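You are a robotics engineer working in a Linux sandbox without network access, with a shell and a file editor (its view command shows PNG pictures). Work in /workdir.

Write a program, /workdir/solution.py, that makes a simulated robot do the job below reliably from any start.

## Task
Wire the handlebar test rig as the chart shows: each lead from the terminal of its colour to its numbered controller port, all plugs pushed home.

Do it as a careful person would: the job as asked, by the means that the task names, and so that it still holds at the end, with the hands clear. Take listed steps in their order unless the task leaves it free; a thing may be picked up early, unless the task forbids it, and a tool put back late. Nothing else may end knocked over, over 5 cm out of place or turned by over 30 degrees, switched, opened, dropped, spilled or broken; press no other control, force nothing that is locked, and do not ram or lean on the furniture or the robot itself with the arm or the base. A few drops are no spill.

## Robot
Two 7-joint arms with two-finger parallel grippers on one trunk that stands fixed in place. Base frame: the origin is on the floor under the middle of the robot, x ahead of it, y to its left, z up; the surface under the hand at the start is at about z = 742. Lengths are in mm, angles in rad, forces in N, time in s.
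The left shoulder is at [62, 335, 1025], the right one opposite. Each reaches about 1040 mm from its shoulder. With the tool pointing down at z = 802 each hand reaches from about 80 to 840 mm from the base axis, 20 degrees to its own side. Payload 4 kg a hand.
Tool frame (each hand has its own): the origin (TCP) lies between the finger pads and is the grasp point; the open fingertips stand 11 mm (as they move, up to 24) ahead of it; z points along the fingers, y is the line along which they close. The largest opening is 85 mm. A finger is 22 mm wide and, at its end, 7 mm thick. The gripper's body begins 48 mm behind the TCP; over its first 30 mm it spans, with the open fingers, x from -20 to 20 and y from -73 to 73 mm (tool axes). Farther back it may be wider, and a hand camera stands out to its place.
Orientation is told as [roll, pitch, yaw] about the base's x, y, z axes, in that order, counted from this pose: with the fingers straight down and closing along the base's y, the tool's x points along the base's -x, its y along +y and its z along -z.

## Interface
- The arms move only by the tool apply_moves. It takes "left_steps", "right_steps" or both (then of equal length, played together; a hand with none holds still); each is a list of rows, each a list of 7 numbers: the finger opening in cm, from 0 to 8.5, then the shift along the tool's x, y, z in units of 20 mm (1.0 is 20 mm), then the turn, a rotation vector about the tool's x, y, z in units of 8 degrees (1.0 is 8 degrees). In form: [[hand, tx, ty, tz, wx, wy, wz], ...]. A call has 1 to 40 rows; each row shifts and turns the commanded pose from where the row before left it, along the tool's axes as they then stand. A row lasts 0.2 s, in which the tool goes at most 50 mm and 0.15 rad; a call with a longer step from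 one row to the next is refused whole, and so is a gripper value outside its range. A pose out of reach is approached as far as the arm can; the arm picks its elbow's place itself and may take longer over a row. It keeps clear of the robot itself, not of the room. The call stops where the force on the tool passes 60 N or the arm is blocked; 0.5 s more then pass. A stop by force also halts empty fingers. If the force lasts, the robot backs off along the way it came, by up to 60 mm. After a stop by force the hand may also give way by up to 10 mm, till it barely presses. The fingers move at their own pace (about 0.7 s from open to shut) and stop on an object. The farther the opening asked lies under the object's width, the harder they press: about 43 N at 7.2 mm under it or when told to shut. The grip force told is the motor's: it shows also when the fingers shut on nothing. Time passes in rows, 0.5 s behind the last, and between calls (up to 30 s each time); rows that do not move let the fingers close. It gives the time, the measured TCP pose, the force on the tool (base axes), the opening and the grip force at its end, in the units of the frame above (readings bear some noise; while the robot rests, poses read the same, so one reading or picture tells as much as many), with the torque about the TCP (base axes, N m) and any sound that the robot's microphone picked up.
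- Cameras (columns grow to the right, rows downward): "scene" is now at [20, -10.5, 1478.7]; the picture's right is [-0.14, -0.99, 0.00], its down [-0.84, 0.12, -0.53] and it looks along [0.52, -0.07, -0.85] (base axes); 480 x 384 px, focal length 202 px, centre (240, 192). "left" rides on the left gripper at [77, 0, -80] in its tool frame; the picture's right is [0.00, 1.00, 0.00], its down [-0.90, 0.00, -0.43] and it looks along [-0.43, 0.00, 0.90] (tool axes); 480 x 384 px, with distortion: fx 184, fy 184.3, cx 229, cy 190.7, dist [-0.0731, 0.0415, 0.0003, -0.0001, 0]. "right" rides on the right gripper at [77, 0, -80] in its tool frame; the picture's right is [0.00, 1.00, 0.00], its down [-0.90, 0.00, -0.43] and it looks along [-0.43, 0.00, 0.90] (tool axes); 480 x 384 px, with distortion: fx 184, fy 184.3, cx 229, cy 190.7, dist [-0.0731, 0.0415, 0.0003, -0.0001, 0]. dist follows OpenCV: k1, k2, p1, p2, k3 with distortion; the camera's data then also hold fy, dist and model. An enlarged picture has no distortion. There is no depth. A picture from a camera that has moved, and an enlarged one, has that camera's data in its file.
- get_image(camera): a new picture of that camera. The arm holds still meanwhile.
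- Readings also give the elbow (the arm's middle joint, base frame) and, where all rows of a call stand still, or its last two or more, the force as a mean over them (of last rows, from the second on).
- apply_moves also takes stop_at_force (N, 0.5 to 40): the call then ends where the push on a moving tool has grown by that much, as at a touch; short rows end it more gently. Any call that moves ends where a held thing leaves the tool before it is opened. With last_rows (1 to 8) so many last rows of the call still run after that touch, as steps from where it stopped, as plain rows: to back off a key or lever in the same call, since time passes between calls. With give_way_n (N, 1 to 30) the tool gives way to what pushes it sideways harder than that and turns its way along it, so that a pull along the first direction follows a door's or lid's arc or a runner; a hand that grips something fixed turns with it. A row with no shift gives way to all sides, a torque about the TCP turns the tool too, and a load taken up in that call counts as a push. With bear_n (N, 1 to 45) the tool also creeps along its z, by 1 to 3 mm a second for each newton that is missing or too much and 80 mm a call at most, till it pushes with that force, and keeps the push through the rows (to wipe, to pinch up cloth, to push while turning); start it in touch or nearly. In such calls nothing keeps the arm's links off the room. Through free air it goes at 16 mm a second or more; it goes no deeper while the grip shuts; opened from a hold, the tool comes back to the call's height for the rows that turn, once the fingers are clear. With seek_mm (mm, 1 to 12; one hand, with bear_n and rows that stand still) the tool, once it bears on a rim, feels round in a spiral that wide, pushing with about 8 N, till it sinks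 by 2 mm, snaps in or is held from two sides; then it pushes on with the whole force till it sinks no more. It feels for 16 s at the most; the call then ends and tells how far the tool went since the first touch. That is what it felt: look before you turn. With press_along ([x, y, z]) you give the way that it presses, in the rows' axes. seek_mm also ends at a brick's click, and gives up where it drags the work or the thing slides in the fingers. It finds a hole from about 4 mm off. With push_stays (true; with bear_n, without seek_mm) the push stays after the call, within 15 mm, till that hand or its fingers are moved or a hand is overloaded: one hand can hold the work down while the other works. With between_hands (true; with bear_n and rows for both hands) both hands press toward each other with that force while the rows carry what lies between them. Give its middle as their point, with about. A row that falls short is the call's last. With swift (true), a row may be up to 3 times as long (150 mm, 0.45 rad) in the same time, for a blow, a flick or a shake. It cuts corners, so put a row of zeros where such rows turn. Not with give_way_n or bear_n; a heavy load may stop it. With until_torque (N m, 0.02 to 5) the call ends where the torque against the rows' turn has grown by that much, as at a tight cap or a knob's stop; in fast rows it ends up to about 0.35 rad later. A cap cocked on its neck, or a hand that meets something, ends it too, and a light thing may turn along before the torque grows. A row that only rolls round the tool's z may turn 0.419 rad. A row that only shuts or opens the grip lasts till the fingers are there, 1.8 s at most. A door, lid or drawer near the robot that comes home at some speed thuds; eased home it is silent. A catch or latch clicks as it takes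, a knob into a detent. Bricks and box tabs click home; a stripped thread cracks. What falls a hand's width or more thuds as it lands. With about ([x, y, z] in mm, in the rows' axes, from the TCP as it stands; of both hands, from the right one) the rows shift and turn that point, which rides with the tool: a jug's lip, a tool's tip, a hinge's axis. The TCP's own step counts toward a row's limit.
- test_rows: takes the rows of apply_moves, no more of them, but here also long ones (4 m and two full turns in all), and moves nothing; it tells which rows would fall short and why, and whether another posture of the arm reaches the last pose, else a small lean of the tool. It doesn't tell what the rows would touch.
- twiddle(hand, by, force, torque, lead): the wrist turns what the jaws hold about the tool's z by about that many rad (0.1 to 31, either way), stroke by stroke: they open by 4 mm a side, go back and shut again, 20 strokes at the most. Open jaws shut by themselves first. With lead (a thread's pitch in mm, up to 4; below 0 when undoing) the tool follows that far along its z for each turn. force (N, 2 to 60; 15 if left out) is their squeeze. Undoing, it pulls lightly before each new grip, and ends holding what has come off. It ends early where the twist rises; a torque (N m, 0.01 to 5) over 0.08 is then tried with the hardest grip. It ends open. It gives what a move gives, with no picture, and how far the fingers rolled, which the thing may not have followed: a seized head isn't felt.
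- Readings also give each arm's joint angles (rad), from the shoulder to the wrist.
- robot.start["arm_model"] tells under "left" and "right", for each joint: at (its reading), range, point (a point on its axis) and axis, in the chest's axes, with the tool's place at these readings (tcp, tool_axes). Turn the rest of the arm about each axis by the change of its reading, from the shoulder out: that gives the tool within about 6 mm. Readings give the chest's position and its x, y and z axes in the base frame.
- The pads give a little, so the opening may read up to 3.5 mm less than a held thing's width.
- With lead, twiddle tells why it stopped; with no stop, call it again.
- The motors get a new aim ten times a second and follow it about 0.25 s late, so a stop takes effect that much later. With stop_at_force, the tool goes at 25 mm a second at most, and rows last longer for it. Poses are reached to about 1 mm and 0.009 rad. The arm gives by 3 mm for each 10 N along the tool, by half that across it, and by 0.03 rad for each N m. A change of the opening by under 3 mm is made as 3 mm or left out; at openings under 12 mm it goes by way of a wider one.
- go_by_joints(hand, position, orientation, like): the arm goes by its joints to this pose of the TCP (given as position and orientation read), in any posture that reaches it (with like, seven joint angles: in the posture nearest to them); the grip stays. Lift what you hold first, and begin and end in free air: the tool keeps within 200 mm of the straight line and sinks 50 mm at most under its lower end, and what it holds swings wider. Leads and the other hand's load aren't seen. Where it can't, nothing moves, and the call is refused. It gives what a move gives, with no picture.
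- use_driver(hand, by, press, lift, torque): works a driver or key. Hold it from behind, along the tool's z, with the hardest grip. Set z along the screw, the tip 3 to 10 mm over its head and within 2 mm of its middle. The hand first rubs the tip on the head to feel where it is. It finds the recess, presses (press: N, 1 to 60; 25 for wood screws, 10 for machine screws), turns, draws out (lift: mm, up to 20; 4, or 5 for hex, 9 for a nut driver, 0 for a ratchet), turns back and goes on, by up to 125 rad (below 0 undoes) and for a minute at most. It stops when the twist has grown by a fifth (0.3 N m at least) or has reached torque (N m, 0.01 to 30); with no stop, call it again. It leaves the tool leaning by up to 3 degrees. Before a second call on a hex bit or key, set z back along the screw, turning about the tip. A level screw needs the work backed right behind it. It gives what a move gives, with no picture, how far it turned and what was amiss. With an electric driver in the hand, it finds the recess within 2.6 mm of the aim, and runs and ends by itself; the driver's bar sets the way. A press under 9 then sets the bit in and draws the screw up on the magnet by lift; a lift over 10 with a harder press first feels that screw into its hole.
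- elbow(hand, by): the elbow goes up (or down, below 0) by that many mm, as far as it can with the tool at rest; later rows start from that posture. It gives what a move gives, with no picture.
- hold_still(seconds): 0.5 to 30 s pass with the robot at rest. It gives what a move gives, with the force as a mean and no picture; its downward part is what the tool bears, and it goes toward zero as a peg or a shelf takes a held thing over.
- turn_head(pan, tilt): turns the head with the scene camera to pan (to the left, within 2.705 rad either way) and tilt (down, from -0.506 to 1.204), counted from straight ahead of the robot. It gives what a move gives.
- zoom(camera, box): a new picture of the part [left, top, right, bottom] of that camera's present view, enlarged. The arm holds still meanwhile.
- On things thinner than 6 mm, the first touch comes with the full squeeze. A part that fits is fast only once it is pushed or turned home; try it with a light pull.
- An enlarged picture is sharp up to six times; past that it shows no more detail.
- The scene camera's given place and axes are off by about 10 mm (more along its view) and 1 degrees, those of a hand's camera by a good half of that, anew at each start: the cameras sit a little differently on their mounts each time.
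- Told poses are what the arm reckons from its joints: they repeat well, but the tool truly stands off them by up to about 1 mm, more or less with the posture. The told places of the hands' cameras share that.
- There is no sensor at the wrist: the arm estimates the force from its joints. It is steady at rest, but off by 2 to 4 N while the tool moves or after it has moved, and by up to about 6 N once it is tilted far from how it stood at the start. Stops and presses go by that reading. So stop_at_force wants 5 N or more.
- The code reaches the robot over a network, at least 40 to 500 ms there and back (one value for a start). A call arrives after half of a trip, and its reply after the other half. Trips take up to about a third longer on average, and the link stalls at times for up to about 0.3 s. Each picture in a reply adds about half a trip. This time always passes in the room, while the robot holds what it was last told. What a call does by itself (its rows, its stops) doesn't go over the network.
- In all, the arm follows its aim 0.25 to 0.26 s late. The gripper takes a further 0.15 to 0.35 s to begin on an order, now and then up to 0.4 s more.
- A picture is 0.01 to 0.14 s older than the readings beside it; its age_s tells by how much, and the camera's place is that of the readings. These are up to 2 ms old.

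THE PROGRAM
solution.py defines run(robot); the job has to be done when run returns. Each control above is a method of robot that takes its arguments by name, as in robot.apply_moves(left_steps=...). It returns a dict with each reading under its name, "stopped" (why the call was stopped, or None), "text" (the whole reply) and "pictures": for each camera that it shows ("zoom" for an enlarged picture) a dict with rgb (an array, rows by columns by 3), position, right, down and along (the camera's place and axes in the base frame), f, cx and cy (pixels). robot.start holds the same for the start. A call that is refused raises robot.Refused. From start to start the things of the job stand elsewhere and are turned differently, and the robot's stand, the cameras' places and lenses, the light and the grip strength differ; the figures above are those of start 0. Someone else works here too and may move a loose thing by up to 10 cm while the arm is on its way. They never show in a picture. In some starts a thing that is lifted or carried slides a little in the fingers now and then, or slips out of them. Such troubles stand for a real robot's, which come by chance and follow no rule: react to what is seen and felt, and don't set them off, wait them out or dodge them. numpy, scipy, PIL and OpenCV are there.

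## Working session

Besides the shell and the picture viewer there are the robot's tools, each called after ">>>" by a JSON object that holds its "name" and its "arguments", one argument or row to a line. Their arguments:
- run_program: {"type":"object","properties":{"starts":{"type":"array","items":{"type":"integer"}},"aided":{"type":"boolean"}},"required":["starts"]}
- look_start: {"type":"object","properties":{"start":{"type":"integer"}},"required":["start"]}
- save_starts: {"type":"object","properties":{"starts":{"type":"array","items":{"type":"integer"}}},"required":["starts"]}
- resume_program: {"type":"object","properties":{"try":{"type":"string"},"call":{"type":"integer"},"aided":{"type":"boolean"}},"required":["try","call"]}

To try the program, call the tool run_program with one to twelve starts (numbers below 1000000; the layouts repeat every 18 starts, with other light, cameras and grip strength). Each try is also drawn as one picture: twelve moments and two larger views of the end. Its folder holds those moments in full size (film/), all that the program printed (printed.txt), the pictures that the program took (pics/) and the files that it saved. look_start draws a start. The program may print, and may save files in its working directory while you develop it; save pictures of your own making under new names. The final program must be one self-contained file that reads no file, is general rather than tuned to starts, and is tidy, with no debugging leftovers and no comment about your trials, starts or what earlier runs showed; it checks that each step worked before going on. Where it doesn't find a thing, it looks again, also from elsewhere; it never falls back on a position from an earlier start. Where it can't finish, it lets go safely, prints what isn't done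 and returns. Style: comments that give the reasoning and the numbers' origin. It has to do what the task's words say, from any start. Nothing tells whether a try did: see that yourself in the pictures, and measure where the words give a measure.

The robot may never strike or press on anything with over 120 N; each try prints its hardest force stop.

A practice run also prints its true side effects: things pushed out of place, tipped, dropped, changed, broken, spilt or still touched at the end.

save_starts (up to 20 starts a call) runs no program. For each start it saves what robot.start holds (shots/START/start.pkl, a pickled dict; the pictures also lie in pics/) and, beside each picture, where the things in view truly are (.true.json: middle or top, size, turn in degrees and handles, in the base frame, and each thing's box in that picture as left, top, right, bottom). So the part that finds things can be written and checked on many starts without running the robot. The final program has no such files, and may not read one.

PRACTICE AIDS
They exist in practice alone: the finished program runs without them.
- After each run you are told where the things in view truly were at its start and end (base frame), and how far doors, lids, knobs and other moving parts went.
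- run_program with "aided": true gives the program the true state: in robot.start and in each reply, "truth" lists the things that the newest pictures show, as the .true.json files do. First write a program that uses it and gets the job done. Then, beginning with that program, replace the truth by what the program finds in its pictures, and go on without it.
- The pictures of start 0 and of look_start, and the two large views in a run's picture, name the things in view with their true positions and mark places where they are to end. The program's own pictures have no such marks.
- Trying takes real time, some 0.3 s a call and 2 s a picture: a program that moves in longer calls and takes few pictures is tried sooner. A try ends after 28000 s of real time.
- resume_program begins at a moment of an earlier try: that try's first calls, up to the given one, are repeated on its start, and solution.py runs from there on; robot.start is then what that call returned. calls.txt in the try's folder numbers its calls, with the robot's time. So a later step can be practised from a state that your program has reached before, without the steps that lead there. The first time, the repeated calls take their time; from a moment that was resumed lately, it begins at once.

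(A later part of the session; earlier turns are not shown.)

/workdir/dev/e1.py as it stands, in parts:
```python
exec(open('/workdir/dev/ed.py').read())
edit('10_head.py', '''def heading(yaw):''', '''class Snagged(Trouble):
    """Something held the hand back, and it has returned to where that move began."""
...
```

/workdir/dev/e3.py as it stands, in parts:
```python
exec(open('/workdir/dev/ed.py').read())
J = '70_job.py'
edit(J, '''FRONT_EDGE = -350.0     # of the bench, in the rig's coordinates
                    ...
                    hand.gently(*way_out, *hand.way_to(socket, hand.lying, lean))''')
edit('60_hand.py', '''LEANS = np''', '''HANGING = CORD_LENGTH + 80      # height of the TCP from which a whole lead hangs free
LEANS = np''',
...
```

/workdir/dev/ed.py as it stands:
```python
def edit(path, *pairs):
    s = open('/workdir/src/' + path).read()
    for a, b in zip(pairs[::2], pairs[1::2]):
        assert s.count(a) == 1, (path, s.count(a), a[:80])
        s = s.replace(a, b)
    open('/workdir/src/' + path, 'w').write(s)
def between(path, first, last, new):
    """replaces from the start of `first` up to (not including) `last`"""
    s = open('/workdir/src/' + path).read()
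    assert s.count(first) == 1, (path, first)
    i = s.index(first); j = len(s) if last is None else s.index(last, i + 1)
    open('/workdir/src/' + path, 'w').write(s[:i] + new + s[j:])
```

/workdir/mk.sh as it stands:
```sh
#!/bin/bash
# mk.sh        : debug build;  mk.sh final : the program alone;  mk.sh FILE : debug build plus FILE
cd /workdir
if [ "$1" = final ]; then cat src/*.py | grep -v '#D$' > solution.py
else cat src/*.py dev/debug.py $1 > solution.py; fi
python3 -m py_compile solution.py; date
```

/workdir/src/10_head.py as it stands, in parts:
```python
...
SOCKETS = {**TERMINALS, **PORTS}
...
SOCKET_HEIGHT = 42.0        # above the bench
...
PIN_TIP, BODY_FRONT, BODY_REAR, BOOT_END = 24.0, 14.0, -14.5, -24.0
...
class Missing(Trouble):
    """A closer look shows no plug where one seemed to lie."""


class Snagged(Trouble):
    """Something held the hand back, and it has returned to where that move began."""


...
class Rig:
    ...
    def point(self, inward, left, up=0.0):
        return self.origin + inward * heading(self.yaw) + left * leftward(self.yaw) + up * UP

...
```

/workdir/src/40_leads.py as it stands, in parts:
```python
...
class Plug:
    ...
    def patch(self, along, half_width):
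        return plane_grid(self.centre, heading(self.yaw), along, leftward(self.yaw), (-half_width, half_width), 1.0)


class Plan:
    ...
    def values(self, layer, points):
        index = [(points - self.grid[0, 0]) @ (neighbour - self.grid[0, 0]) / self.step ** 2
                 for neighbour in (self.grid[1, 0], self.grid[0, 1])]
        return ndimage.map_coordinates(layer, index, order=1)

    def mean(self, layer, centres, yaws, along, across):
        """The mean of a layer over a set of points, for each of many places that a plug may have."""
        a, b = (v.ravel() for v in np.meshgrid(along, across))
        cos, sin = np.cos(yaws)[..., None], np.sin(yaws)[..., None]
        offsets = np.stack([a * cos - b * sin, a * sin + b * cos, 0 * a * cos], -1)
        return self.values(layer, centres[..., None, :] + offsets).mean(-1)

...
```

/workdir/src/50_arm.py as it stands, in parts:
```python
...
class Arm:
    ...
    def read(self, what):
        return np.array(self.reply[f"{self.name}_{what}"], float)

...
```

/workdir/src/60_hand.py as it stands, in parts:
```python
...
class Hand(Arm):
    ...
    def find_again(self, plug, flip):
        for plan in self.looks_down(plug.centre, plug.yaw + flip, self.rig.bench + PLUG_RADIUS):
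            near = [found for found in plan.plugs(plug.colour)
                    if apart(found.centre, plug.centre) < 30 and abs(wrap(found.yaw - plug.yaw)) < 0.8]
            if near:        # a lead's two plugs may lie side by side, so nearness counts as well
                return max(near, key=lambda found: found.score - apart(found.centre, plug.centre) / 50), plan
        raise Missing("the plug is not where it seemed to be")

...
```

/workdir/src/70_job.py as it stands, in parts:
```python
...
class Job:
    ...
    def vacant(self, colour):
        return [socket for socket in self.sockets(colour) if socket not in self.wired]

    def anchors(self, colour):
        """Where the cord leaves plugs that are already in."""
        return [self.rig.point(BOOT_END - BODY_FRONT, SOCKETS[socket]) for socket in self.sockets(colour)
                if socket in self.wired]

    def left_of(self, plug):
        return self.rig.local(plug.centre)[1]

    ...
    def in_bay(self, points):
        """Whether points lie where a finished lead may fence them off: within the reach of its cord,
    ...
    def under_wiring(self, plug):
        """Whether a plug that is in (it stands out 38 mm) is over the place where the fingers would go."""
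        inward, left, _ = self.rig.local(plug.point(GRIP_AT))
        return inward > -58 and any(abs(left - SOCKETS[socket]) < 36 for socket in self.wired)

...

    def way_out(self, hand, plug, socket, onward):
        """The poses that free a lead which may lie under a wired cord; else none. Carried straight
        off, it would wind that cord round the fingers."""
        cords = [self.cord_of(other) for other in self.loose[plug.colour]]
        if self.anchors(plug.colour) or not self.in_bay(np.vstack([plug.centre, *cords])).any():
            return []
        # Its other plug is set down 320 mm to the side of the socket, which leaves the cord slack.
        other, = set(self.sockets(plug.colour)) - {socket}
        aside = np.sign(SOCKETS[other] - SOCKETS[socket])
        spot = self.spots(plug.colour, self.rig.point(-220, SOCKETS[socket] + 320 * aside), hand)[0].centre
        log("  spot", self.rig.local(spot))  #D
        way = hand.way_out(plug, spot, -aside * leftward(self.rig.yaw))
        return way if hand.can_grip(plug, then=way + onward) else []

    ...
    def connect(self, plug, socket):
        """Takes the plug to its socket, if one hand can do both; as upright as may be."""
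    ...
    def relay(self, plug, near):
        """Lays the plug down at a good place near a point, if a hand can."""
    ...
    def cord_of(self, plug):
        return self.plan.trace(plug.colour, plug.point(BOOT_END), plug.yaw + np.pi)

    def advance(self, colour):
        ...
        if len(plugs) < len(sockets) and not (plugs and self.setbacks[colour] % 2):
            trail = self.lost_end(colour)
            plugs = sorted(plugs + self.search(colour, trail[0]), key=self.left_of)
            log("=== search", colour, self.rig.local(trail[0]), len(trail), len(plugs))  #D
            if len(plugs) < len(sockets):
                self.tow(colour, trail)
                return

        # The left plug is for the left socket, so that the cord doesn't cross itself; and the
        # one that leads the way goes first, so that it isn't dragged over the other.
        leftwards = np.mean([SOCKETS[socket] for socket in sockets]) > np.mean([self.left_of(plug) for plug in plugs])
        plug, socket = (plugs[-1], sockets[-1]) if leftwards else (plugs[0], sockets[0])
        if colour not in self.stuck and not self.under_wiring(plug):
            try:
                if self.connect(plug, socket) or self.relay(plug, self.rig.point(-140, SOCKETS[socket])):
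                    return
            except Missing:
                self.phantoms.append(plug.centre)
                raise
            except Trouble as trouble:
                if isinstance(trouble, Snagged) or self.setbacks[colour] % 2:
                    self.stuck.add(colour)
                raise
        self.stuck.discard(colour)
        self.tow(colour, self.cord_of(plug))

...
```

```bash
cd /workdir && python3 - <<'E'
exec(open('/workdir/dev/ed.py').read())
edit('10_head.py','''    """A closer look shows no plug where one seemed to lie."""
''','''    """A closer look shows no plug where one seemed to lie."""

    def __init__(self, place):
        super().__init__("the plug is not where it seemed to be")
        self.place = place
''')
edit('60_hand.py','raise Missing("the plug is not where it seemed to be")','raise Missing(plug.centre)')
between('70_job.py','    def way_out(self, hand','''        # Its other plug is set''','''    def buried(self, colour):
        """Whether a lead that is still quite loose may lie under a wired cord."""
        points = [point for plug in self.loose[colour] for point in (plug.centre, *self.cord_of(plug))]
        return bool(points) and not self.anchors(colour) and self.in_bay(np.array(points)).any()

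    def pairings(self, colour, plugs):
        """Which plug to take to which socket next, the best first."""
        # The left plug is for the left socket, so that the cord doesn't cross itself; and the
        # one that leads the way goes first, so that it isn't dragged over the other.
        sockets = self.vacant(colour)
        if np.mean([SOCKETS[socket] for socket in sockets]) > np.mean([self.left_of(plug) for plug in plugs]):
            plugs, sockets = plugs[::-1], sockets[::-1]
        if not self.buried(colour):
            return [(plugs[0], sockets[0])]

        # A buried lead is laid out anew, so either plug will do. The better one has room for the
        # fingers and is outside the bay: lifted from inside, the lead may throw that cord over itself.
        room = self.plan.room(self.plan.others[colour], SOCKET_HEIGHT)

        def freedom(plug):
            free = self.plan.values(room, plug.patch((BOOT_END, PIN_TIP), 1)).min()
            return min(free, 16) - 10 * self.in_bay(plug.centre) - 50 * self.under_wiring(plug)
        return list(itertools.product(sorted(plugs, key=freedom, reverse=True), sockets))

    def way_out(self, hand, plug, socket, onward):
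        """The poses that free a buried lead; else none. Carried straight off, it would wind the
        wired cord round the fingers."""
        if not self.buried(plug.colour):
            return []
''')
between('70_job.py','''        # The left plug is for the left socket, so that the cord doesn't cross itself; and the
        # one that leads the way goes first, so that it isn't dragged over the other.
        leftwards''','''            except Trouble as trouble:
                if isinstance(trouble, Snagged) or''','''        pairings = self.pairings(colour, plugs)
        plug, socket = pairings[0]
        if colour not in self.stuck and not self.under_wiring(plug):
            try:
                if any(self.connect(*pairing) for pairing in pairings if not self.under_wiring(pairing[0])):
                    return
                if self.relay(plug, self.rig.point(-140, SOCKETS[socket])):
                    return
            except Missing as missing:
                self.phantoms.append(missing.place)
                raise
''')
E
sed -n '/def advance/,/def free_hands/p' src/70_job.py; ./mk.sh
```

```text
    def advance(self, colour):
        """One step toward wiring this lead. Setbacks change the means: where a plug stays lost the
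        other one goes first, and one that has snagged or failed twice is drawn elsewhere."""
        self.colour = colour
        plugs, sockets = self.loose[colour], self.vacant(colour)
        if len(plugs) < len(sockets) and not (plugs and self.setbacks[colour] % 2):
            trail = self.lost_end(colour)
            plugs = sorted(plugs + self.search(colour, trail[0]), key=self.left_of)
            log("=== search", colour, self.rig.local(trail[0]), len(trail), len(plugs))  #D
            if len(plugs) < len(sockets):
                self.tow(colour, trail)
                return

        pairings = self.pairings(colour, plugs)
        plug, socket = pairings[0]
        if colour not in self.stuck and not self.under_wiring(plug):
            try:
                if any(self.connect(*pairing) for pairing in pairings if not self.under_wiring(pairing[0])):
                    return
                if self.relay(plug, self.rig.point(-140, SOCKETS[socket])):
                    return
            except Missing as missing:
                self.phantoms.append(missing.place)
                raise
            except Trouble as trouble:
                if isinstance(trouble, Snagged) or self.setbacks[colour] % 2:
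                    self.stuck.add(colour)
                raise
        self.stuck.discard(colour)
        self.tow(colour, self.cord_of(plug))

    def free_hands(self, snagged=False):
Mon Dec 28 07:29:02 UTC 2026
```

>>> {"name": "run_program", "arguments": {
  "starts": [41,140,142,143,144,145,146,147,148,149,150,151],
  "aided": true
}}

```text
start 41: the program ran to its end; ended at 3106 s after 1258 calls; force stops 0; side effects: none; picture: runs/023_start41/film.png
truly, at the start (base frame, mm): white rig lead middle [419.0, -36.0, 745.0]; white lead plug middle [546.0, 2.0, 748.0], turned -86.0 degrees; white lead plug middle [548.0, -69.0, 748.0], turned -90.0 degrees; red rig lead middle [461.0, -303.0, 746.0]; red lead plug middle [588.0, -280.0, 748.0], turned -99.0 degrees; red lead plug middle [588.0, -353.0, 748.0], turned -95.0 degrees; green rig lead middle [436.0, 295.0, 745.0]; green lead plug middle [570.0, 290.0, 748.0], turned -108.0 degrees; green lead plug middle [547.0, 222.0, 748.0], turned -108.0 degrees; blue rig lead middle [464.0, 62.0, 746.0]; blue lead plug middle [548.0, 167.0, 748.0], turned -55.0 degrees; blue lead plug middle [588.0, 108.0, 748.0], turned -56.0 degrees; yellow rig lead middle [454.0, -242.0, 745.0]; yellow lead plug middle [536.0, -137.0, 748.0], turned -53.0 degrees; yellow lead plug middle [578.0, -195.0, 748.0], turned -55.0 degrees
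truly, at the end (base frame, mm): white rig lead middle [533.0, 109.0, 762.0]; white lead plug middle [623.0, 278.0, 784.0], turned -88.0 degrees; white lead plug middle [623.0, -61.0, 784.0], turned -91.0 degrees; red rig lead middle [408.0, 124.0, 749.0]; red lead plug middle [272.0, 91.0, 618.0], turned 56.0 degrees; green rig lead middle [519.0, 19.0, 771.0]; green lead plug middle [623.0, -95.0, 784.0], turned -90.0 degrees; green lead plug middle [623.0, 99.0, 784.0], turned -90.0 degrees; blue rig lead middle [503.0, -127.0, 762.0]; blue lead plug middle [623.0, -27.0, 784.0], turned -89.0 degrees; blue lead plug middle [623.0, -221.0, 784.0], turned -90.0 degrees; yellow rig lead middle [506.0, -221.0, 758.0]; yellow lead plug middle [623.0, -129.0, 784.0], turned -90.0 degrees; yellow lead plug middle [623.0, -311.0, 784.0], turned -90.0 degrees; folded blue t-shirt middle [407.0, 514.0, 769.0], turned -89.0 degrees; red knurled nut middle [532.0, -629.0, 859.0], turned -90.0 degrees
Giving up: too many setbacks.
The white lead runs from its terminal to port 3; both plugs are home.
Not done: the red lead is not home in port 1.
The green lead runs from its terminal to port 4; both plugs are home.
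The blue lead runs from its terminal to port 2; both plugs are home.
The yellow lead runs from its terminal to port 5; both plugs are home.

start 140: the program ran to its end; ended at 1065 s after 483 calls; force stops 0; side effects: none; picture: runs/023_start140/film.png
truly, at the start (base frame, mm): white rig lead middle [516.0, -32.0, 745.0]; white lead plug middle [647.0, -4.0, 748.0], turned -94.0 degrees; white lead plug middle [642.0, -76.0, 748.0], turned -94.0 degrees; red rig lead middle [434.0, -273.0, 745.0]; red lead plug middle [567.0, -283.0, 748.0], turned -110.0 degrees; red lead plug middle [543.0, -351.0, 748.0], turned -110.0 degrees; green rig lead middle [442.0, 145.0, 745.0]; green lead plug middle [550.0, 224.0, 748.0], turned -69.0 degrees; green lead plug middle [575.0, 156.0, 748.0], turned -70.0 degrees; blue rig lead middle [410.0, 11.0, 745.0]; blue lead plug middle [543.0, 16.0, 748.0], turned -103.0 degrees; blue lead plug middle [527.0, -54.0, 748.0], turned -104.0 degrees; yellow rig lead middle [441.0, -142.0, 745.0]; yellow lead plug middle [574.0, -131.0, 748.0], turned -101.0 degrees; yellow lead plug middle [561.0, -202.0, 748.0], turned -101.0 degrees; folded blue t-shirt middle [456.0, 464.0, 769.0], turned -89.0 degrees
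truly, at the end (base frame, mm): white rig lead middle [583.0, 59.0, 765.0]; white lead plug middle [673.0, 229.0, 784.0], turned -89.0 degrees; white lead plug middle [673.0, -110.0, 784.0], turned -91.0 degrees; red rig lead middle [558.0, 41.0, 774.0]; red lead plug middle [673.0, -43.0, 784.0], turned 90.0 degrees; green rig lead middle [554.0, -47.0, 760.0]; green lead plug middle [673.0, 49.0, 784.0], turned -89.0 degrees; green lead plug middle [673.0, -145.0, 784.0], turned -91.0 degrees; blue rig lead middle [552.0, -174.0, 763.0]; blue lead plug middle [673.0, -77.0, 783.0], turned -89.0 degrees; blue lead plug middle [673.0, -271.0, 784.0], turned -91.0 degrees; yellow rig lead middle [552.0, -272.0, 762.0]; yellow lead plug middle [673.0, -179.0, 784.0], turned -90.0 degrees; yellow lead plug middle [673.0, -361.0, 784.0], turned -90.0 degrees; folded blue t-shirt middle [456.0, 464.0, 769.0], turned -89.0 degrees; folded blue t-shirt middle [473.0, 469.0, 749.0], turned -91.0 degrees
Setback with the red lead: the plug sits badly in the fingers.
The white lead runs from its terminal to port 3; both plugs are home.
The red lead runs from its terminal to port 1; both plugs are home.
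The green lead runs from its terminal to port 4; both plugs are home.
The blue lead runs from its terminal to port 2; both plugs are home.
The yellow lead runs from its terminal to port 5; both plugs are home.

start 142: the program ran to its end; ended at 730 s after 363 calls; force stops 0; side effects: none; picture: runs/023_start142/film.png
truly, at the start (base frame, mm): white rig lead middle [442.0, 33.0, 745.0]; white lead plug middle [575.0, 41.0, 748.0], turned -102.0 degrees; white lead plug middle [560.0, -30.0, 748.0], turned -102.0 degrees; red rig lead middle [444.0, -198.0, 745.0]; red lead plug middle [578.0, -200.0, 748.0], turned -107.0 degrees; red lead plug middle [557.0, -269.0, 748.0], turned -107.0 degrees; green rig lead middle [427.0, 260.0, 745.0]; green lead plug middle [543.0, 322.0, 748.0], turned -77.0 degrees; green lead plug middle [562.0, 253.0, 748.0], turned -85.0 degrees; blue rig lead middle [381.0, 193.0, 746.0]; blue lead plug middle [508.0, 167.0, 748.0], turned -115.0 degrees; blue lead plug middle [480.0, 97.0, 748.0], turned -121.0 degrees; yellow rig lead middle [408.0, -101.0, 745.0]; yellow lead plug middle [536.0, -63.0, 748.0], turned -89.0 degrees; yellow lead plug middle [537.0, -135.0, 748.0], turned -89.0 degrees
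truly, at the end (base frame, mm): white rig lead middle [534.0, 159.0, 762.0]; white lead plug middle [623.0, 329.0, 784.0], turned -89.0 degrees; white lead plug middle [623.0, -10.0, 784.0], turned -92.0 degrees; red rig lead middle [503.0, 155.0, 760.0]; red lead plug middle [622.0, 239.0, 784.0], turned -90.0 degrees; red lead plug middle [623.0, 57.0, 784.0], turned -90.0 degrees; green rig lead middle [524.0, 85.0, 773.0]; green lead plug middle [623.0, -45.0, 784.0], turned -90.0 degrees; green lead plug middle [623.0, 149.0, 784.0], turned -90.0 degrees; blue rig lead middle [503.0, -79.0, 762.0]; blue lead plug middle [623.0, 23.0, 784.0], turned -90.0 degrees; blue lead plug middle [623.0, -171.0, 784.0], turned -90.0 degrees; yellow rig lead middle [502.0, -171.0, 762.0]; yellow lead plug middle [623.0, -79.0, 784.0], turned -90.0 degrees; yellow lead plug middle [623.0, -261.0, 784.0], turned -90.0 degrees; red knurled nut middle [532.0, -579.0, 859.0], turned -90.0 degrees
The white lead runs from its terminal to port 3; both plugs are home.
The red lead runs from its terminal to port 1; both plugs are home.
The green lead runs from its terminal to port 4; both plugs are home.
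The blue lead runs from its terminal to port 2; both plugs are home.
The yellow lead runs from its terminal to port 5; both plugs are home.

start 143: the program ran to its end; ended at 1814 s after 786 calls; force stops 0; side effects: none; picture: runs/023_start143/film.png
truly, at the start (base frame, mm): white rig lead middle [437.0, 101.0, 745.0]; white lead plug middle [570.0, 92.0, 748.0], turned -109.0 degrees; white lead plug middle [546.0, 24.0, 748.0], turned -109.0 degrees; red rig lead middle [403.0, -261.0, 745.0]; red lead plug middle [534.0, -237.0, 748.0], turned -95.0 degrees; red lead plug middle [528.0, -308.0, 748.0], turned -95.0 degrees; green rig lead middle [388.0, 216.0, 745.0]; green lead plug middle [469.0, 321.0, 748.0], turned -54.0 degrees; green lead plug middle [515.0, 263.0, 748.0], turned -55.0 degrees; blue rig lead middle [364.0, 163.0, 746.0]; blue lead plug middle [493.0, 200.0, 748.0], turned -88.0 degrees; blue lead plug middle [492.0, 130.0, 748.0], turned -90.0 degrees; yellow rig lead middle [389.0, -28.0, 745.0]; yellow lead plug middle [521.0, -41.0, 748.0], turned -112.0 degrees; yellow lead plug middle [495.0, -108.0, 748.0], turned -112.0 degrees; scrap tray middle [552.0, -419.0, 756.0], turned -90.0 degrees
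truly, at the end (base frame, mm): white rig lead middle [534.0, 161.0, 762.0]; white lead plug middle [623.0, 329.0, 784.0], turned -89.0 degrees; white lead plug middle [623.0, -10.0, 784.0], turned -92.0 degrees; red rig lead middle [509.0, 137.0, 770.0]; red lead plug middle [623.0, 57.0, 784.0], turned 89.0 degrees; green rig lead middle [526.0, 84.0, 773.0]; green lead plug middle [623.0, -45.0, 784.0], turned -90.0 degrees; green lead plug middle [623.0, 149.0, 785.0], turned -91.0 degrees; blue rig lead middle [503.0, -76.0, 762.0]; blue lead plug middle [623.0, 23.0, 784.0], turned -90.0 degrees; blue lead plug middle [623.0, -171.0, 784.0], turned -90.0 degrees; yellow rig lead middle [502.0, -172.0, 762.0]; yellow lead plug middle [623.0, -79.0, 784.0], turned -90.0 degrees; yellow lead plug middle [623.0, -261.0, 784.0], turned -90.0 degrees; red knurled nut middle [532.0, -579.0, 859.0], turned -90.0 degrees; brass axle sleeve middle [532.0, -579.0, 844.0], turned -90.0 degrees
Setback with the red lead: the fingers did not close on the cord.
Setback with the red lead: the fingers did not close on the cord.
The white lead runs from its terminal to port 3; both plugs are home.
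The red lead runs from its terminal to port 1; both plugs are home.
The green lead runs from its terminal to port 4; both plugs are home.
The blue lead runs from its terminal to port 2; both plugs are home.
The yellow lead runs from its terminal to port 5; both plugs are home.

start 144: the program ran to its end; ended at 737 s after 361 calls; force stops 0; side effects: none; picture: runs/023_start144/film.png
truly, at the start (base frame, mm): white rig lead middle [424.0, -204.0, 745.0]; white lead plug middle [573.0, -186.0, 748.0], turned -100.0 degrees; white lead plug middle [526.0, -260.0, 748.0], turned -88.0 degrees; red rig lead middle [433.0, -333.0, 746.0]; red lead plug middle [566.0, -341.0, 748.0], turned -109.0 degrees; red lead plug middle [542.0, -409.0, 748.0], turned -111.0 degrees; green rig lead middle [339.0, 58.0, 744.0]; green lead plug middle [467.0, 93.0, 748.0], turned -91.0 degrees; green lead plug middle [467.0, 21.0, 748.0], turned -91.0 degrees; blue rig lead middle [435.0, 28.0, 745.0]; blue lead plug middle [562.0, 69.0, 748.0], turned -88.0 degrees; blue lead plug middle [565.0, -3.0, 748.0], turned -88.0 degrees; yellow rig lead middle [444.0, -253.0, 746.0]; yellow lead plug middle [576.0, -220.0, 748.0], turned -89.0 degrees; yellow lead plug middle [569.0, -290.0, 748.0], turned -93.0 degrees; scrap tray middle [552.0, -569.0, 756.0], turned -90.0 degrees
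truly, at the end (base frame, mm): white rig lead middle [534.0, 10.0, 762.0]; white lead plug middle [622.0, 179.0, 784.0], turned -88.0 degrees; white lead plug middle [623.0, -160.0, 784.0], turned -91.0 degrees; red rig lead middle [503.0, 4.0, 761.0]; red lead plug middle [623.0, 89.0, 784.0], turned -89.0 degrees; red lead plug middle [623.0, -93.0, 784.0], turned -90.0 degrees; green rig lead middle [505.0, -92.0, 770.0]; green lead plug middle [623.0, -195.0, 784.0], turned -90.0 degrees; green lead plug middle [622.0, -1.0, 785.0], turned 90.0 degrees; blue rig lead middle [503.0, -219.0, 763.0]; blue lead plug middle [623.0, -127.0, 784.0], turned -89.0 degrees; blue lead plug middle [623.0, -320.0, 784.0], turned -91.0 degrees; yellow rig lead middle [502.0, -318.0, 761.0]; yellow lead plug middle [623.0, -229.0, 784.0], turned -90.0 degrees; yellow lead plug middle [623.0, -411.0, 784.0], turned -90.0 degrees; folded blue t-shirt middle [406.0, 414.0, 769.0], turned -89.0 degrees
The white lead runs from its terminal to port 3; both plugs are home.
The red lead runs from its terminal to port 1; both plugs are home.
The green lead runs from its terminal to port 4; both plugs are home.
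The blue lead runs from its terminal to port 2; both plugs are home.
The yellow lead runs from its terminal to port 5; both plugs are home.

start 145: the program ran to its end; ended at 758 s after 361 calls; force stops 0; side effects: none; picture: runs/023_start145/film.png
truly, at the start (base frame, mm): white rig lead middle [507.0, 41.0, 745.0]; white lead plug middle [631.0, 90.0, 748.0], turned -84.0 degrees; white lead plug middle [639.0, 18.0, 748.0], turned -84.0 degrees; red rig lead middle [398.0, -178.0, 745.0]; red lead plug middle [531.0, -168.0, 748.0], turned -104.0 degrees; red lead plug middle [517.0, -239.0, 748.0], turned -104.0 degrees; green rig lead middle [400.0, 169.0, 744.0]; green lead plug middle [520.0, 226.0, 748.0], turned -81.0 degrees; green lead plug middle [532.0, 155.0, 748.0], turned -80.0 degrees; blue rig lead middle [471.0, 184.0, 746.0]; blue lead plug middle [588.0, 234.0, 748.0], turned -78.0 degrees; blue lead plug middle [602.0, 163.0, 748.0], turned -78.0 degrees; yellow rig lead middle [484.0, -193.0, 745.0]; yellow lead plug middle [591.0, -113.0, 748.0], turned -69.0 degrees; yellow lead plug middle [617.0, -180.0, 748.0], turned -69.0 degrees; scrap tray middle [602.0, -419.0, 756.0], turned -90.0 degrees
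truly, at the end (base frame, mm): white rig lead middle [585.0, 159.0, 762.0]; white lead plug middle [673.0, 329.0, 784.0], turned -89.0 degrees; white lead plug middle [673.0, -11.0, 784.0], turned -91.0 degrees; red rig lead middle [552.0, 152.0, 762.0]; red lead plug middle [673.0, 57.0, 784.0], turned -90.0 degrees; green rig lead middle [557.0, 56.0, 765.0]; green lead plug middle [673.0, -45.0, 784.0], turned -90.0 degrees; green lead plug middle [672.0, 149.0, 783.0], turned 90.0 degrees; blue rig lead middle [556.0, -73.0, 763.0]; blue lead plug middle [673.0, 23.0, 784.0], turned -90.0 degrees; blue lead plug middle [673.0, -171.0, 784.0], turned -91.0 degrees; yellow rig lead middle [553.0, -174.0, 760.0]; yellow lead plug middle [673.0, -79.0, 784.0], turned -89.0 degrees; yellow lead plug middle [673.0, -261.0, 784.0], turned -90.0 degrees; stripped gear middle [551.0, -579.0, 812.0], turned -90.0 degrees; folded blue t-shirt middle [457.0, 564.0, 769.0], turned -89.0 degrees
The white lead runs from its terminal to port 3; both plugs are home.
The red lead runs from its terminal to port 1; both plugs are home.
The green lead runs from its terminal to port 4; both plugs are home.
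The blue lead runs from its terminal to port 2; both plugs are home.
The yellow lead runs from its terminal to port 5; both plugs are home.

start 146: the program ran to its end; ended at 829 s after 374 calls; force stops 0; side effects: none; picture: runs/023_start146/film.png
truly, at the start (base frame, mm): white rig lead middle [439.0, -96.0, 745.0]; white lead plug middle [537.0, -6.0, 748.0], turned -63.0 degrees; white lead plug middle [570.0, -70.0, 748.0], turned -63.0 degrees; red rig lead middle [437.0, -278.0, 745.0]; red lead plug middle [570.0, -263.0, 748.0], turned -95.0 degrees; red lead plug middle [559.0, -333.0, 748.0], turned -100.0 degrees; green rig lead middle [440.0, 224.0, 745.0]; green lead plug middle [569.0, 259.0, 748.0], turned -91.0 degrees; green lead plug middle [568.0, 187.0, 748.0], turned -91.0 degrees; blue rig lead middle [343.0, 72.0, 744.0]; blue lead plug middle [469.0, 117.0, 748.0], turned -86.0 degrees; blue lead plug middle [474.0, 46.0, 748.0], turned -86.0 degrees; yellow rig lead middle [440.0, -202.0, 745.0]; yellow lead plug middle [548.0, -122.0, 748.0], turned -69.0 degrees; yellow lead plug middle [572.0, -189.0, 748.0], turned -74.0 degrees; folded blue t-shirt middle [407.0, 514.0, 769.0], turned -89.0 degrees
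truly, at the end (base frame, mm): white rig lead middle [535.0, 109.0, 760.0]; white lead plug middle [623.0, 278.0, 784.0], turned -88.0 degrees; white lead plug middle [623.0, -61.0, 784.0], turned -90.0 degrees; red rig lead middle [516.0, 81.0, 762.0]; red lead plug middle [623.0, 7.0, 784.0], turned -90.0 degrees; green rig lead middle [504.0, -5.0, 761.0]; green lead plug middle [623.0, 99.0, 784.0], turned -90.0 degrees; green lead plug middle [623.0, -95.0, 784.0], turned -90.0 degrees; blue rig lead middle [503.0, -124.0, 762.0]; blue lead plug middle [623.0, -27.0, 784.0], turned -90.0 degrees; blue lead plug middle [623.0, -221.0, 784.0], turned -91.0 degrees; yellow rig lead middle [502.0, -218.0, 762.0]; yellow lead plug middle [623.0, -129.0, 784.0], turned -89.0 degrees; yellow lead plug middle [623.0, -311.0, 784.0], turned -91.0 degrees; folded blue t-shirt middle [407.0, 514.0, 769.0], turned -89.0 degrees; red knurled nut middle [532.0, -629.0, 859.0], turned -90.0 degrees
The white lead runs from its terminal to port 3; both plugs are home.
The red lead runs from its terminal to port 1; both plugs are home.
The green lead runs from its terminal to port 4; both plugs are home.
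The blue lead runs from its terminal to port 2; both plugs are home.
The yellow lead runs from its terminal to port 5; both plugs are home.

start 147: the program ran to its end; ended at 784 s after 378 calls; force stops 0; side effects: none; picture: runs/023_start147/film.png
truly, at the start (base frame, mm): white rig lead middle [444.0, -191.0, 746.0]; white lead plug middle [550.0, -109.0, 748.0], turned -68.0 degrees; white lead plug middle [576.0, -175.0, 748.0], turned -71.0 degrees; red rig lead middle [383.0, -352.0, 745.0]; red lead plug middle [517.0, -339.0, 748.0], turned -100.0 degrees; red lead plug middle [503.0, -410.0, 748.0], turned -102.0 degrees; green rig lead middle [388.0, 163.0, 745.0]; green lead plug middle [516.0, 201.0, 748.0], turned -89.0 degrees; green lead plug middle [517.0, 129.0, 748.0], turned -89.0 degrees; blue rig lead middle [462.0, -50.0, 745.0]; blue lead plug middle [559.0, 41.0, 748.0], turned -62.0 degrees; blue lead plug middle [592.0, -23.0, 748.0], turned -62.0 degrees; yellow rig lead middle [416.0, -275.0, 745.0]; yellow lead plug middle [534.0, -243.0, 748.0], turned -89.0 degrees; yellow lead plug middle [555.0, -306.0, 748.0], turned -89.0 degrees; scrap tray middle [552.0, -569.0, 756.0], turned -90.0 degrees
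truly, at the end (base frame, mm): white rig lead middle [534.0, 8.0, 761.0]; white lead plug middle [623.0, 179.0, 784.0], turned -89.0 degrees; white lead plug middle [623.0, -161.0, 784.0], turned -91.0 degrees; red rig lead middle [503.0, 6.0, 761.0]; red lead plug middle [623.0, -93.0, 784.0], turned -90.0 degrees; green rig lead middle [505.0, -93.0, 769.0]; green lead plug middle [623.0, -195.0, 784.0], turned -90.0 degrees; green lead plug middle [623.0, -1.0, 784.0], turned 90.0 degrees; blue rig lead middle [503.0, -224.0, 762.0]; blue lead plug middle [623.0, -127.0, 784.0], turned -90.0 degrees; blue lead plug middle [623.0, -321.0, 784.0], turned -90.0 degrees; yellow rig lead middle [502.0, -326.0, 761.0]; yellow lead plug middle [623.0, -229.0, 784.0], turned -90.0 degrees; yellow lead plug middle [623.0, -411.0, 784.0], turned -91.0 degrees; folded blue t-shirt middle [406.0, 414.0, 769.0], turned -89.0 degrees; folded blue t-shirt middle [424.0, 419.0, 749.0], turned -91.0 degrees
Setback with the white lead: the fingers came down on something.
The white lead runs from its terminal to port 3; both plugs are home.
The red lead runs from its terminal to port 1; both plugs are home.
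The green lead runs from its terminal to port 4; both plugs are home.
The blue lead runs from its terminal to port 2; both plugs are home.
The yellow lead runs from its terminal to port 5; both plugs are home.

start 148: the program ran to its end; ended at 719 s after 339 calls; force stops 0; side effects: none; picture: runs/023_start148/film.png
truly, at the start (base frame, mm): white rig lead middle [454.0, 53.0, 745.0]; white lead plug middle [581.0, 13.0, 748.0], turned -122.0 degrees; white lead plug middle [543.0, -48.0, 748.0], turned -122.0 degrees; red rig lead middle [456.0, -330.0, 745.0]; red lead plug middle [574.0, -268.0, 748.0], turned -78.0 degrees; red lead plug middle [589.0, -338.0, 748.0], turned -78.0 degrees; green rig lead middle [344.0, 288.0, 744.0]; green lead plug middle [476.0, 272.0, 748.0], turned -113.0 degrees; green lead plug middle [449.0, 206.0, 748.0], turned -113.0 degrees; blue rig lead middle [366.0, 143.0, 745.0]; blue lead plug middle [499.0, 129.0, 748.0], turned -112.0 degrees; blue lead plug middle [472.0, 62.0, 748.0], turned -112.0 degrees; yellow rig lead middle [434.0, -89.0, 745.0]; yellow lead plug middle [566.0, -106.0, 748.0], turned -113.0 degrees; yellow lead plug middle [538.0, -172.0, 748.0], turned -113.0 degrees; scrap tray middle [552.0, -469.0, 756.0], turned -90.0 degrees
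truly, at the end (base frame, mm): white rig lead middle [534.0, 110.0, 762.0]; white lead plug middle [623.0, 279.0, 784.0], turned -89.0 degrees; white lead plug middle [623.0, -61.0, 784.0], turned -90.0 degrees; red rig lead middle [503.0, 104.0, 761.0]; red lead plug middle [623.0, 189.0, 784.0], turned -90.0 degrees; red lead plug middle [623.0, 7.0, 784.0], turned -90.0 degrees; green rig lead middle [503.0, -1.0, 762.0]; green lead plug middle [623.0, -95.0, 784.0], turned -90.0 degrees; blue rig lead middle [503.0, -128.0, 762.0]; blue lead plug middle [623.0, -27.0, 784.0], turned -90.0 degrees; blue lead plug middle [623.0, -221.0, 784.0], turned -90.0 degrees; yellow rig lead middle [502.0, -221.0, 762.0]; yellow lead plug middle [623.0, -129.0, 784.0], turned -90.0 degrees; yellow lead plug middle [623.0, -311.0, 784.0], turned -90.0 degrees; folded blue t-shirt middle [406.0, 514.0, 769.0], turned -89.0 degrees; red knurled nut middle [532.0, -629.0, 859.0], turned -90.0 degrees
The white lead runs from its terminal to port 3; both plugs are home.
The red lead runs from its terminal to port 1; both plugs are home.
The green lead runs from its terminal to port 4; both plugs are home.
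The blue lead runs from its terminal to port 2; both plugs are home.
The yellow lead runs from its terminal to port 5; both plugs are home.

start 149: the program ran to its end; ended at 926 s after 414 calls; force stops 0; side effects: none; picture: runs/023_start149/film.png
truly, at the start (base frame, mm): white rig lead middle [419.0, -36.0, 745.0]; white lead plug middle [546.0, 3.0, 748.0], turned -86.0 degrees; white lead plug middle [548.0, -69.0, 748.0], turned -90.0 degrees; red rig lead middle [461.0, -302.0, 746.0]; red lead plug middle [588.0, -280.0, 748.0], turned -99.0 degrees; red lead plug middle [588.0, -353.0, 748.0], turned -95.0 degrees; green rig lead middle [436.0, 296.0, 745.0]; green lead plug middle [570.0, 290.0, 748.0], turned -108.0 degrees; green lead plug middle [547.0, 222.0, 748.0], turned -108.0 degrees; blue rig lead middle [464.0, 62.0, 746.0]; blue lead plug middle [548.0, 167.0, 748.0], turned -55.0 degrees; blue lead plug middle [588.0, 108.0, 748.0], turned -56.0 degrees; yellow rig lead middle [454.0, -242.0, 745.0]; yellow lead plug middle [536.0, -136.0, 748.0], turned -53.0 degrees; yellow lead plug middle [578.0, -195.0, 748.0], turned -55.0 degrees; scrap tray middle [552.0, -469.0, 756.0], turned -90.0 degrees
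truly, at the end (base frame, mm): white rig lead middle [538.0, 119.0, 773.0]; white lead plug middle [622.0, 279.0, 785.0], turned -89.0 degrees; white lead plug middle [622.0, -60.0, 784.0], turned -93.0 degrees; red rig lead middle [520.0, 68.0, 774.0]; red lead plug middle [623.0, 7.0, 784.0], turned -90.0 degrees; green rig lead middle [519.0, 24.0, 774.0]; green lead plug middle [623.0, -95.0, 784.0], turned -91.0 degrees; green lead plug middle [623.0, 99.0, 784.0], turned -90.0 degrees; blue rig lead middle [504.0, -117.0, 764.0]; blue lead plug middle [623.0, -27.0, 784.0], turned -90.0 degrees; blue lead plug middle [623.0, -221.0, 784.0], turned -90.0 degrees; yellow rig lead middle [506.0, -220.0, 758.0]; yellow lead plug middle [623.0, -129.0, 784.0], turned -90.0 degrees; yellow lead plug middle [623.0, -311.0, 784.0], turned -90.0 degrees; folded blue t-shirt middle [406.0, 514.0, 769.0], turned -89.0 degrees; red knurled nut middle [532.0, -629.0, 859.0], turned -90.0 degrees
Setback with the green lead: the plug is not cleanly in the fingers.
Setback with the green lead: the hand was stopped on its way.
The white lead runs from its terminal to port 3; both plugs are home.
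The red lead runs from its terminal to port 1; both plugs are home.
The green lead runs from its terminal to port 4; both plugs are home.
The blue lead runs from its terminal to port 2; both plugs are home.
The yellow lead runs from its terminal to port 5; both plugs are home.

start 150: the program ran to its end; ended at 733 s after 349 calls; force stops 0; side effects: none; picture: runs/023_start150/film.png
truly, at the start (base frame, mm): white rig lead middle [441.0, 115.0, 745.0]; white lead plug middle [572.0, 94.0, 748.0], turned -114.0 degrees; white lead plug middle [543.0, 29.0, 748.0], turned -114.0 degrees; red rig lead middle [353.0, -133.0, 745.0]; red lead plug middle [485.0, -114.0, 748.0], turned -94.0 degrees; red lead plug middle [476.0, -186.0, 748.0], turned -98.0 degrees; green rig lead middle [381.0, 359.0, 745.0]; green lead plug middle [514.0, 359.0, 748.0], turned -106.0 degrees; green lead plug middle [494.0, 289.0, 748.0], turned -106.0 degrees; blue rig lead middle [372.0, 208.0, 745.0]; blue lead plug middle [505.0, 218.0, 748.0], turned -99.0 degrees; blue lead plug middle [491.0, 153.0, 748.0], turned -105.0 degrees; yellow rig lead middle [451.0, -112.0, 745.0]; yellow lead plug middle [559.0, -45.0, 748.0], turned -84.0 degrees; yellow lead plug middle [589.0, -112.0, 748.0], turned -74.0 degrees
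truly, at the end (base frame, mm): white rig lead middle [534.0, 209.0, 762.0]; white lead plug middle [623.0, 379.0, 784.0], turned -90.0 degrees; white lead plug middle [623.0, 39.0, 784.0], turned -90.0 degrees; red rig lead middle [503.0, 205.0, 761.0]; red lead plug middle [623.0, 107.0, 784.0], turned -90.0 degrees; green rig lead middle [505.0, 106.0, 767.0]; green lead plug middle [623.0, 5.0, 784.0], turned -90.0 degrees; green lead plug middle [623.0, 199.0, 784.0], turned 90.0 degrees; blue rig lead middle [503.0, -28.0, 762.0]; blue lead plug middle [623.0, 73.0, 784.0], turned -90.0 degrees; blue lead plug middle [623.0, -121.0, 784.0], turned -91.0 degrees; yellow rig lead middle [502.0, -118.0, 762.0]; yellow lead plug middle [623.0, -29.0, 784.0], turned -90.0 degrees; yellow lead plug middle [623.0, -211.0, 784.0], turned -90.0 degrees; black retaining plate middle [524.0, -529.0, 828.0], turned -90.0 degrees; stripped gear middle [501.0, -529.0, 812.0], turned -90.0 degrees
The white lead runs from its terminal to port 3; both plugs are home.
The red lead runs from its terminal to port 1; both plugs are home.
The green lead runs from its terminal to port 4; both plugs are home.
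The blue lead runs from its terminal to port 2; both plugs are home.
The yellow lead runs from its terminal to port 5; both plugs are home.

start 151: the program ran to its end; ended at 751 s after 336 calls; force stops 0; side effects: none; picture: runs/023_start151/film.png
truly, at the start (base frame, mm): white rig lead middle [409.0, -9.0, 745.0]; white lead plug middle [542.0, -17.0, 748.0], turned -109.0 degrees; white lead plug middle [519.0, -85.0, 748.0], turned -109.0 degrees; red rig lead middle [445.0, -287.0, 745.0]; red lead plug middle [564.0, -228.0, 748.0], turned -79.0 degrees; red lead plug middle [578.0, -299.0, 748.0], turned -79.0 degrees; green rig lead middle [352.0, 214.0, 744.0]; green lead plug middle [478.0, 257.0, 748.0], turned -87.0 degrees; green lead plug middle [483.0, 185.0, 748.0], turned -87.0 degrees; blue rig lead middle [410.0, 121.0, 745.0]; blue lead plug middle [541.0, 143.0, 748.0], turned -96.0 degrees; blue lead plug middle [533.0, 71.0, 748.0], turned -96.0 degrees; yellow rig lead middle [444.0, -150.0, 745.0]; yellow lead plug middle [574.0, -121.0, 748.0], turned -93.0 degrees; yellow lead plug middle [570.0, -193.0, 748.0], turned -93.0 degrees
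truly, at the end (base frame, mm): white rig lead middle [534.0, 108.0, 762.0]; white lead plug middle [623.0, 279.0, 784.0], turned -89.0 degrees; white lead plug middle [623.0, -61.0, 784.0], turned -91.0 degrees; red rig lead middle [503.0, 103.0, 761.0]; red lead plug middle [623.0, 189.0, 784.0], turned -89.0 degrees; red lead plug middle [623.0, 7.0, 784.0], turned -90.0 degrees; green rig lead middle [503.0, -1.0, 762.0]; green lead plug middle [623.0, -95.0, 784.0], turned -90.0 degrees; blue rig lead middle [506.0, -116.0, 770.0]; blue lead plug middle [623.0, -221.0, 784.0], turned -90.0 degrees; blue lead plug middle [623.0, -27.0, 784.0], turned 90.0 degrees; yellow rig lead middle [502.0, -220.0, 763.0]; yellow lead plug middle [623.0, -129.0, 784.0], turned -89.0 degrees; yellow lead plug middle [623.0, -311.0, 784.0], turned -90.0 degrees; folded blue t-shirt middle [407.0, 514.0, 769.0], turned -89.0 degrees; red knurled nut middle [532.0, -629.0, 859.0], turned -90.0 degrees
The white lead runs from its terminal to port 3; both plugs are home.
The red lead runs from its terminal to port 1; both plugs are home.
The green lead runs from its terminal to port 4; both plugs are home.
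The blue lead runs from its terminal to port 2; both plugs are home.
The yellow lead runs from its terminal to port 5; both plugs are home.
```

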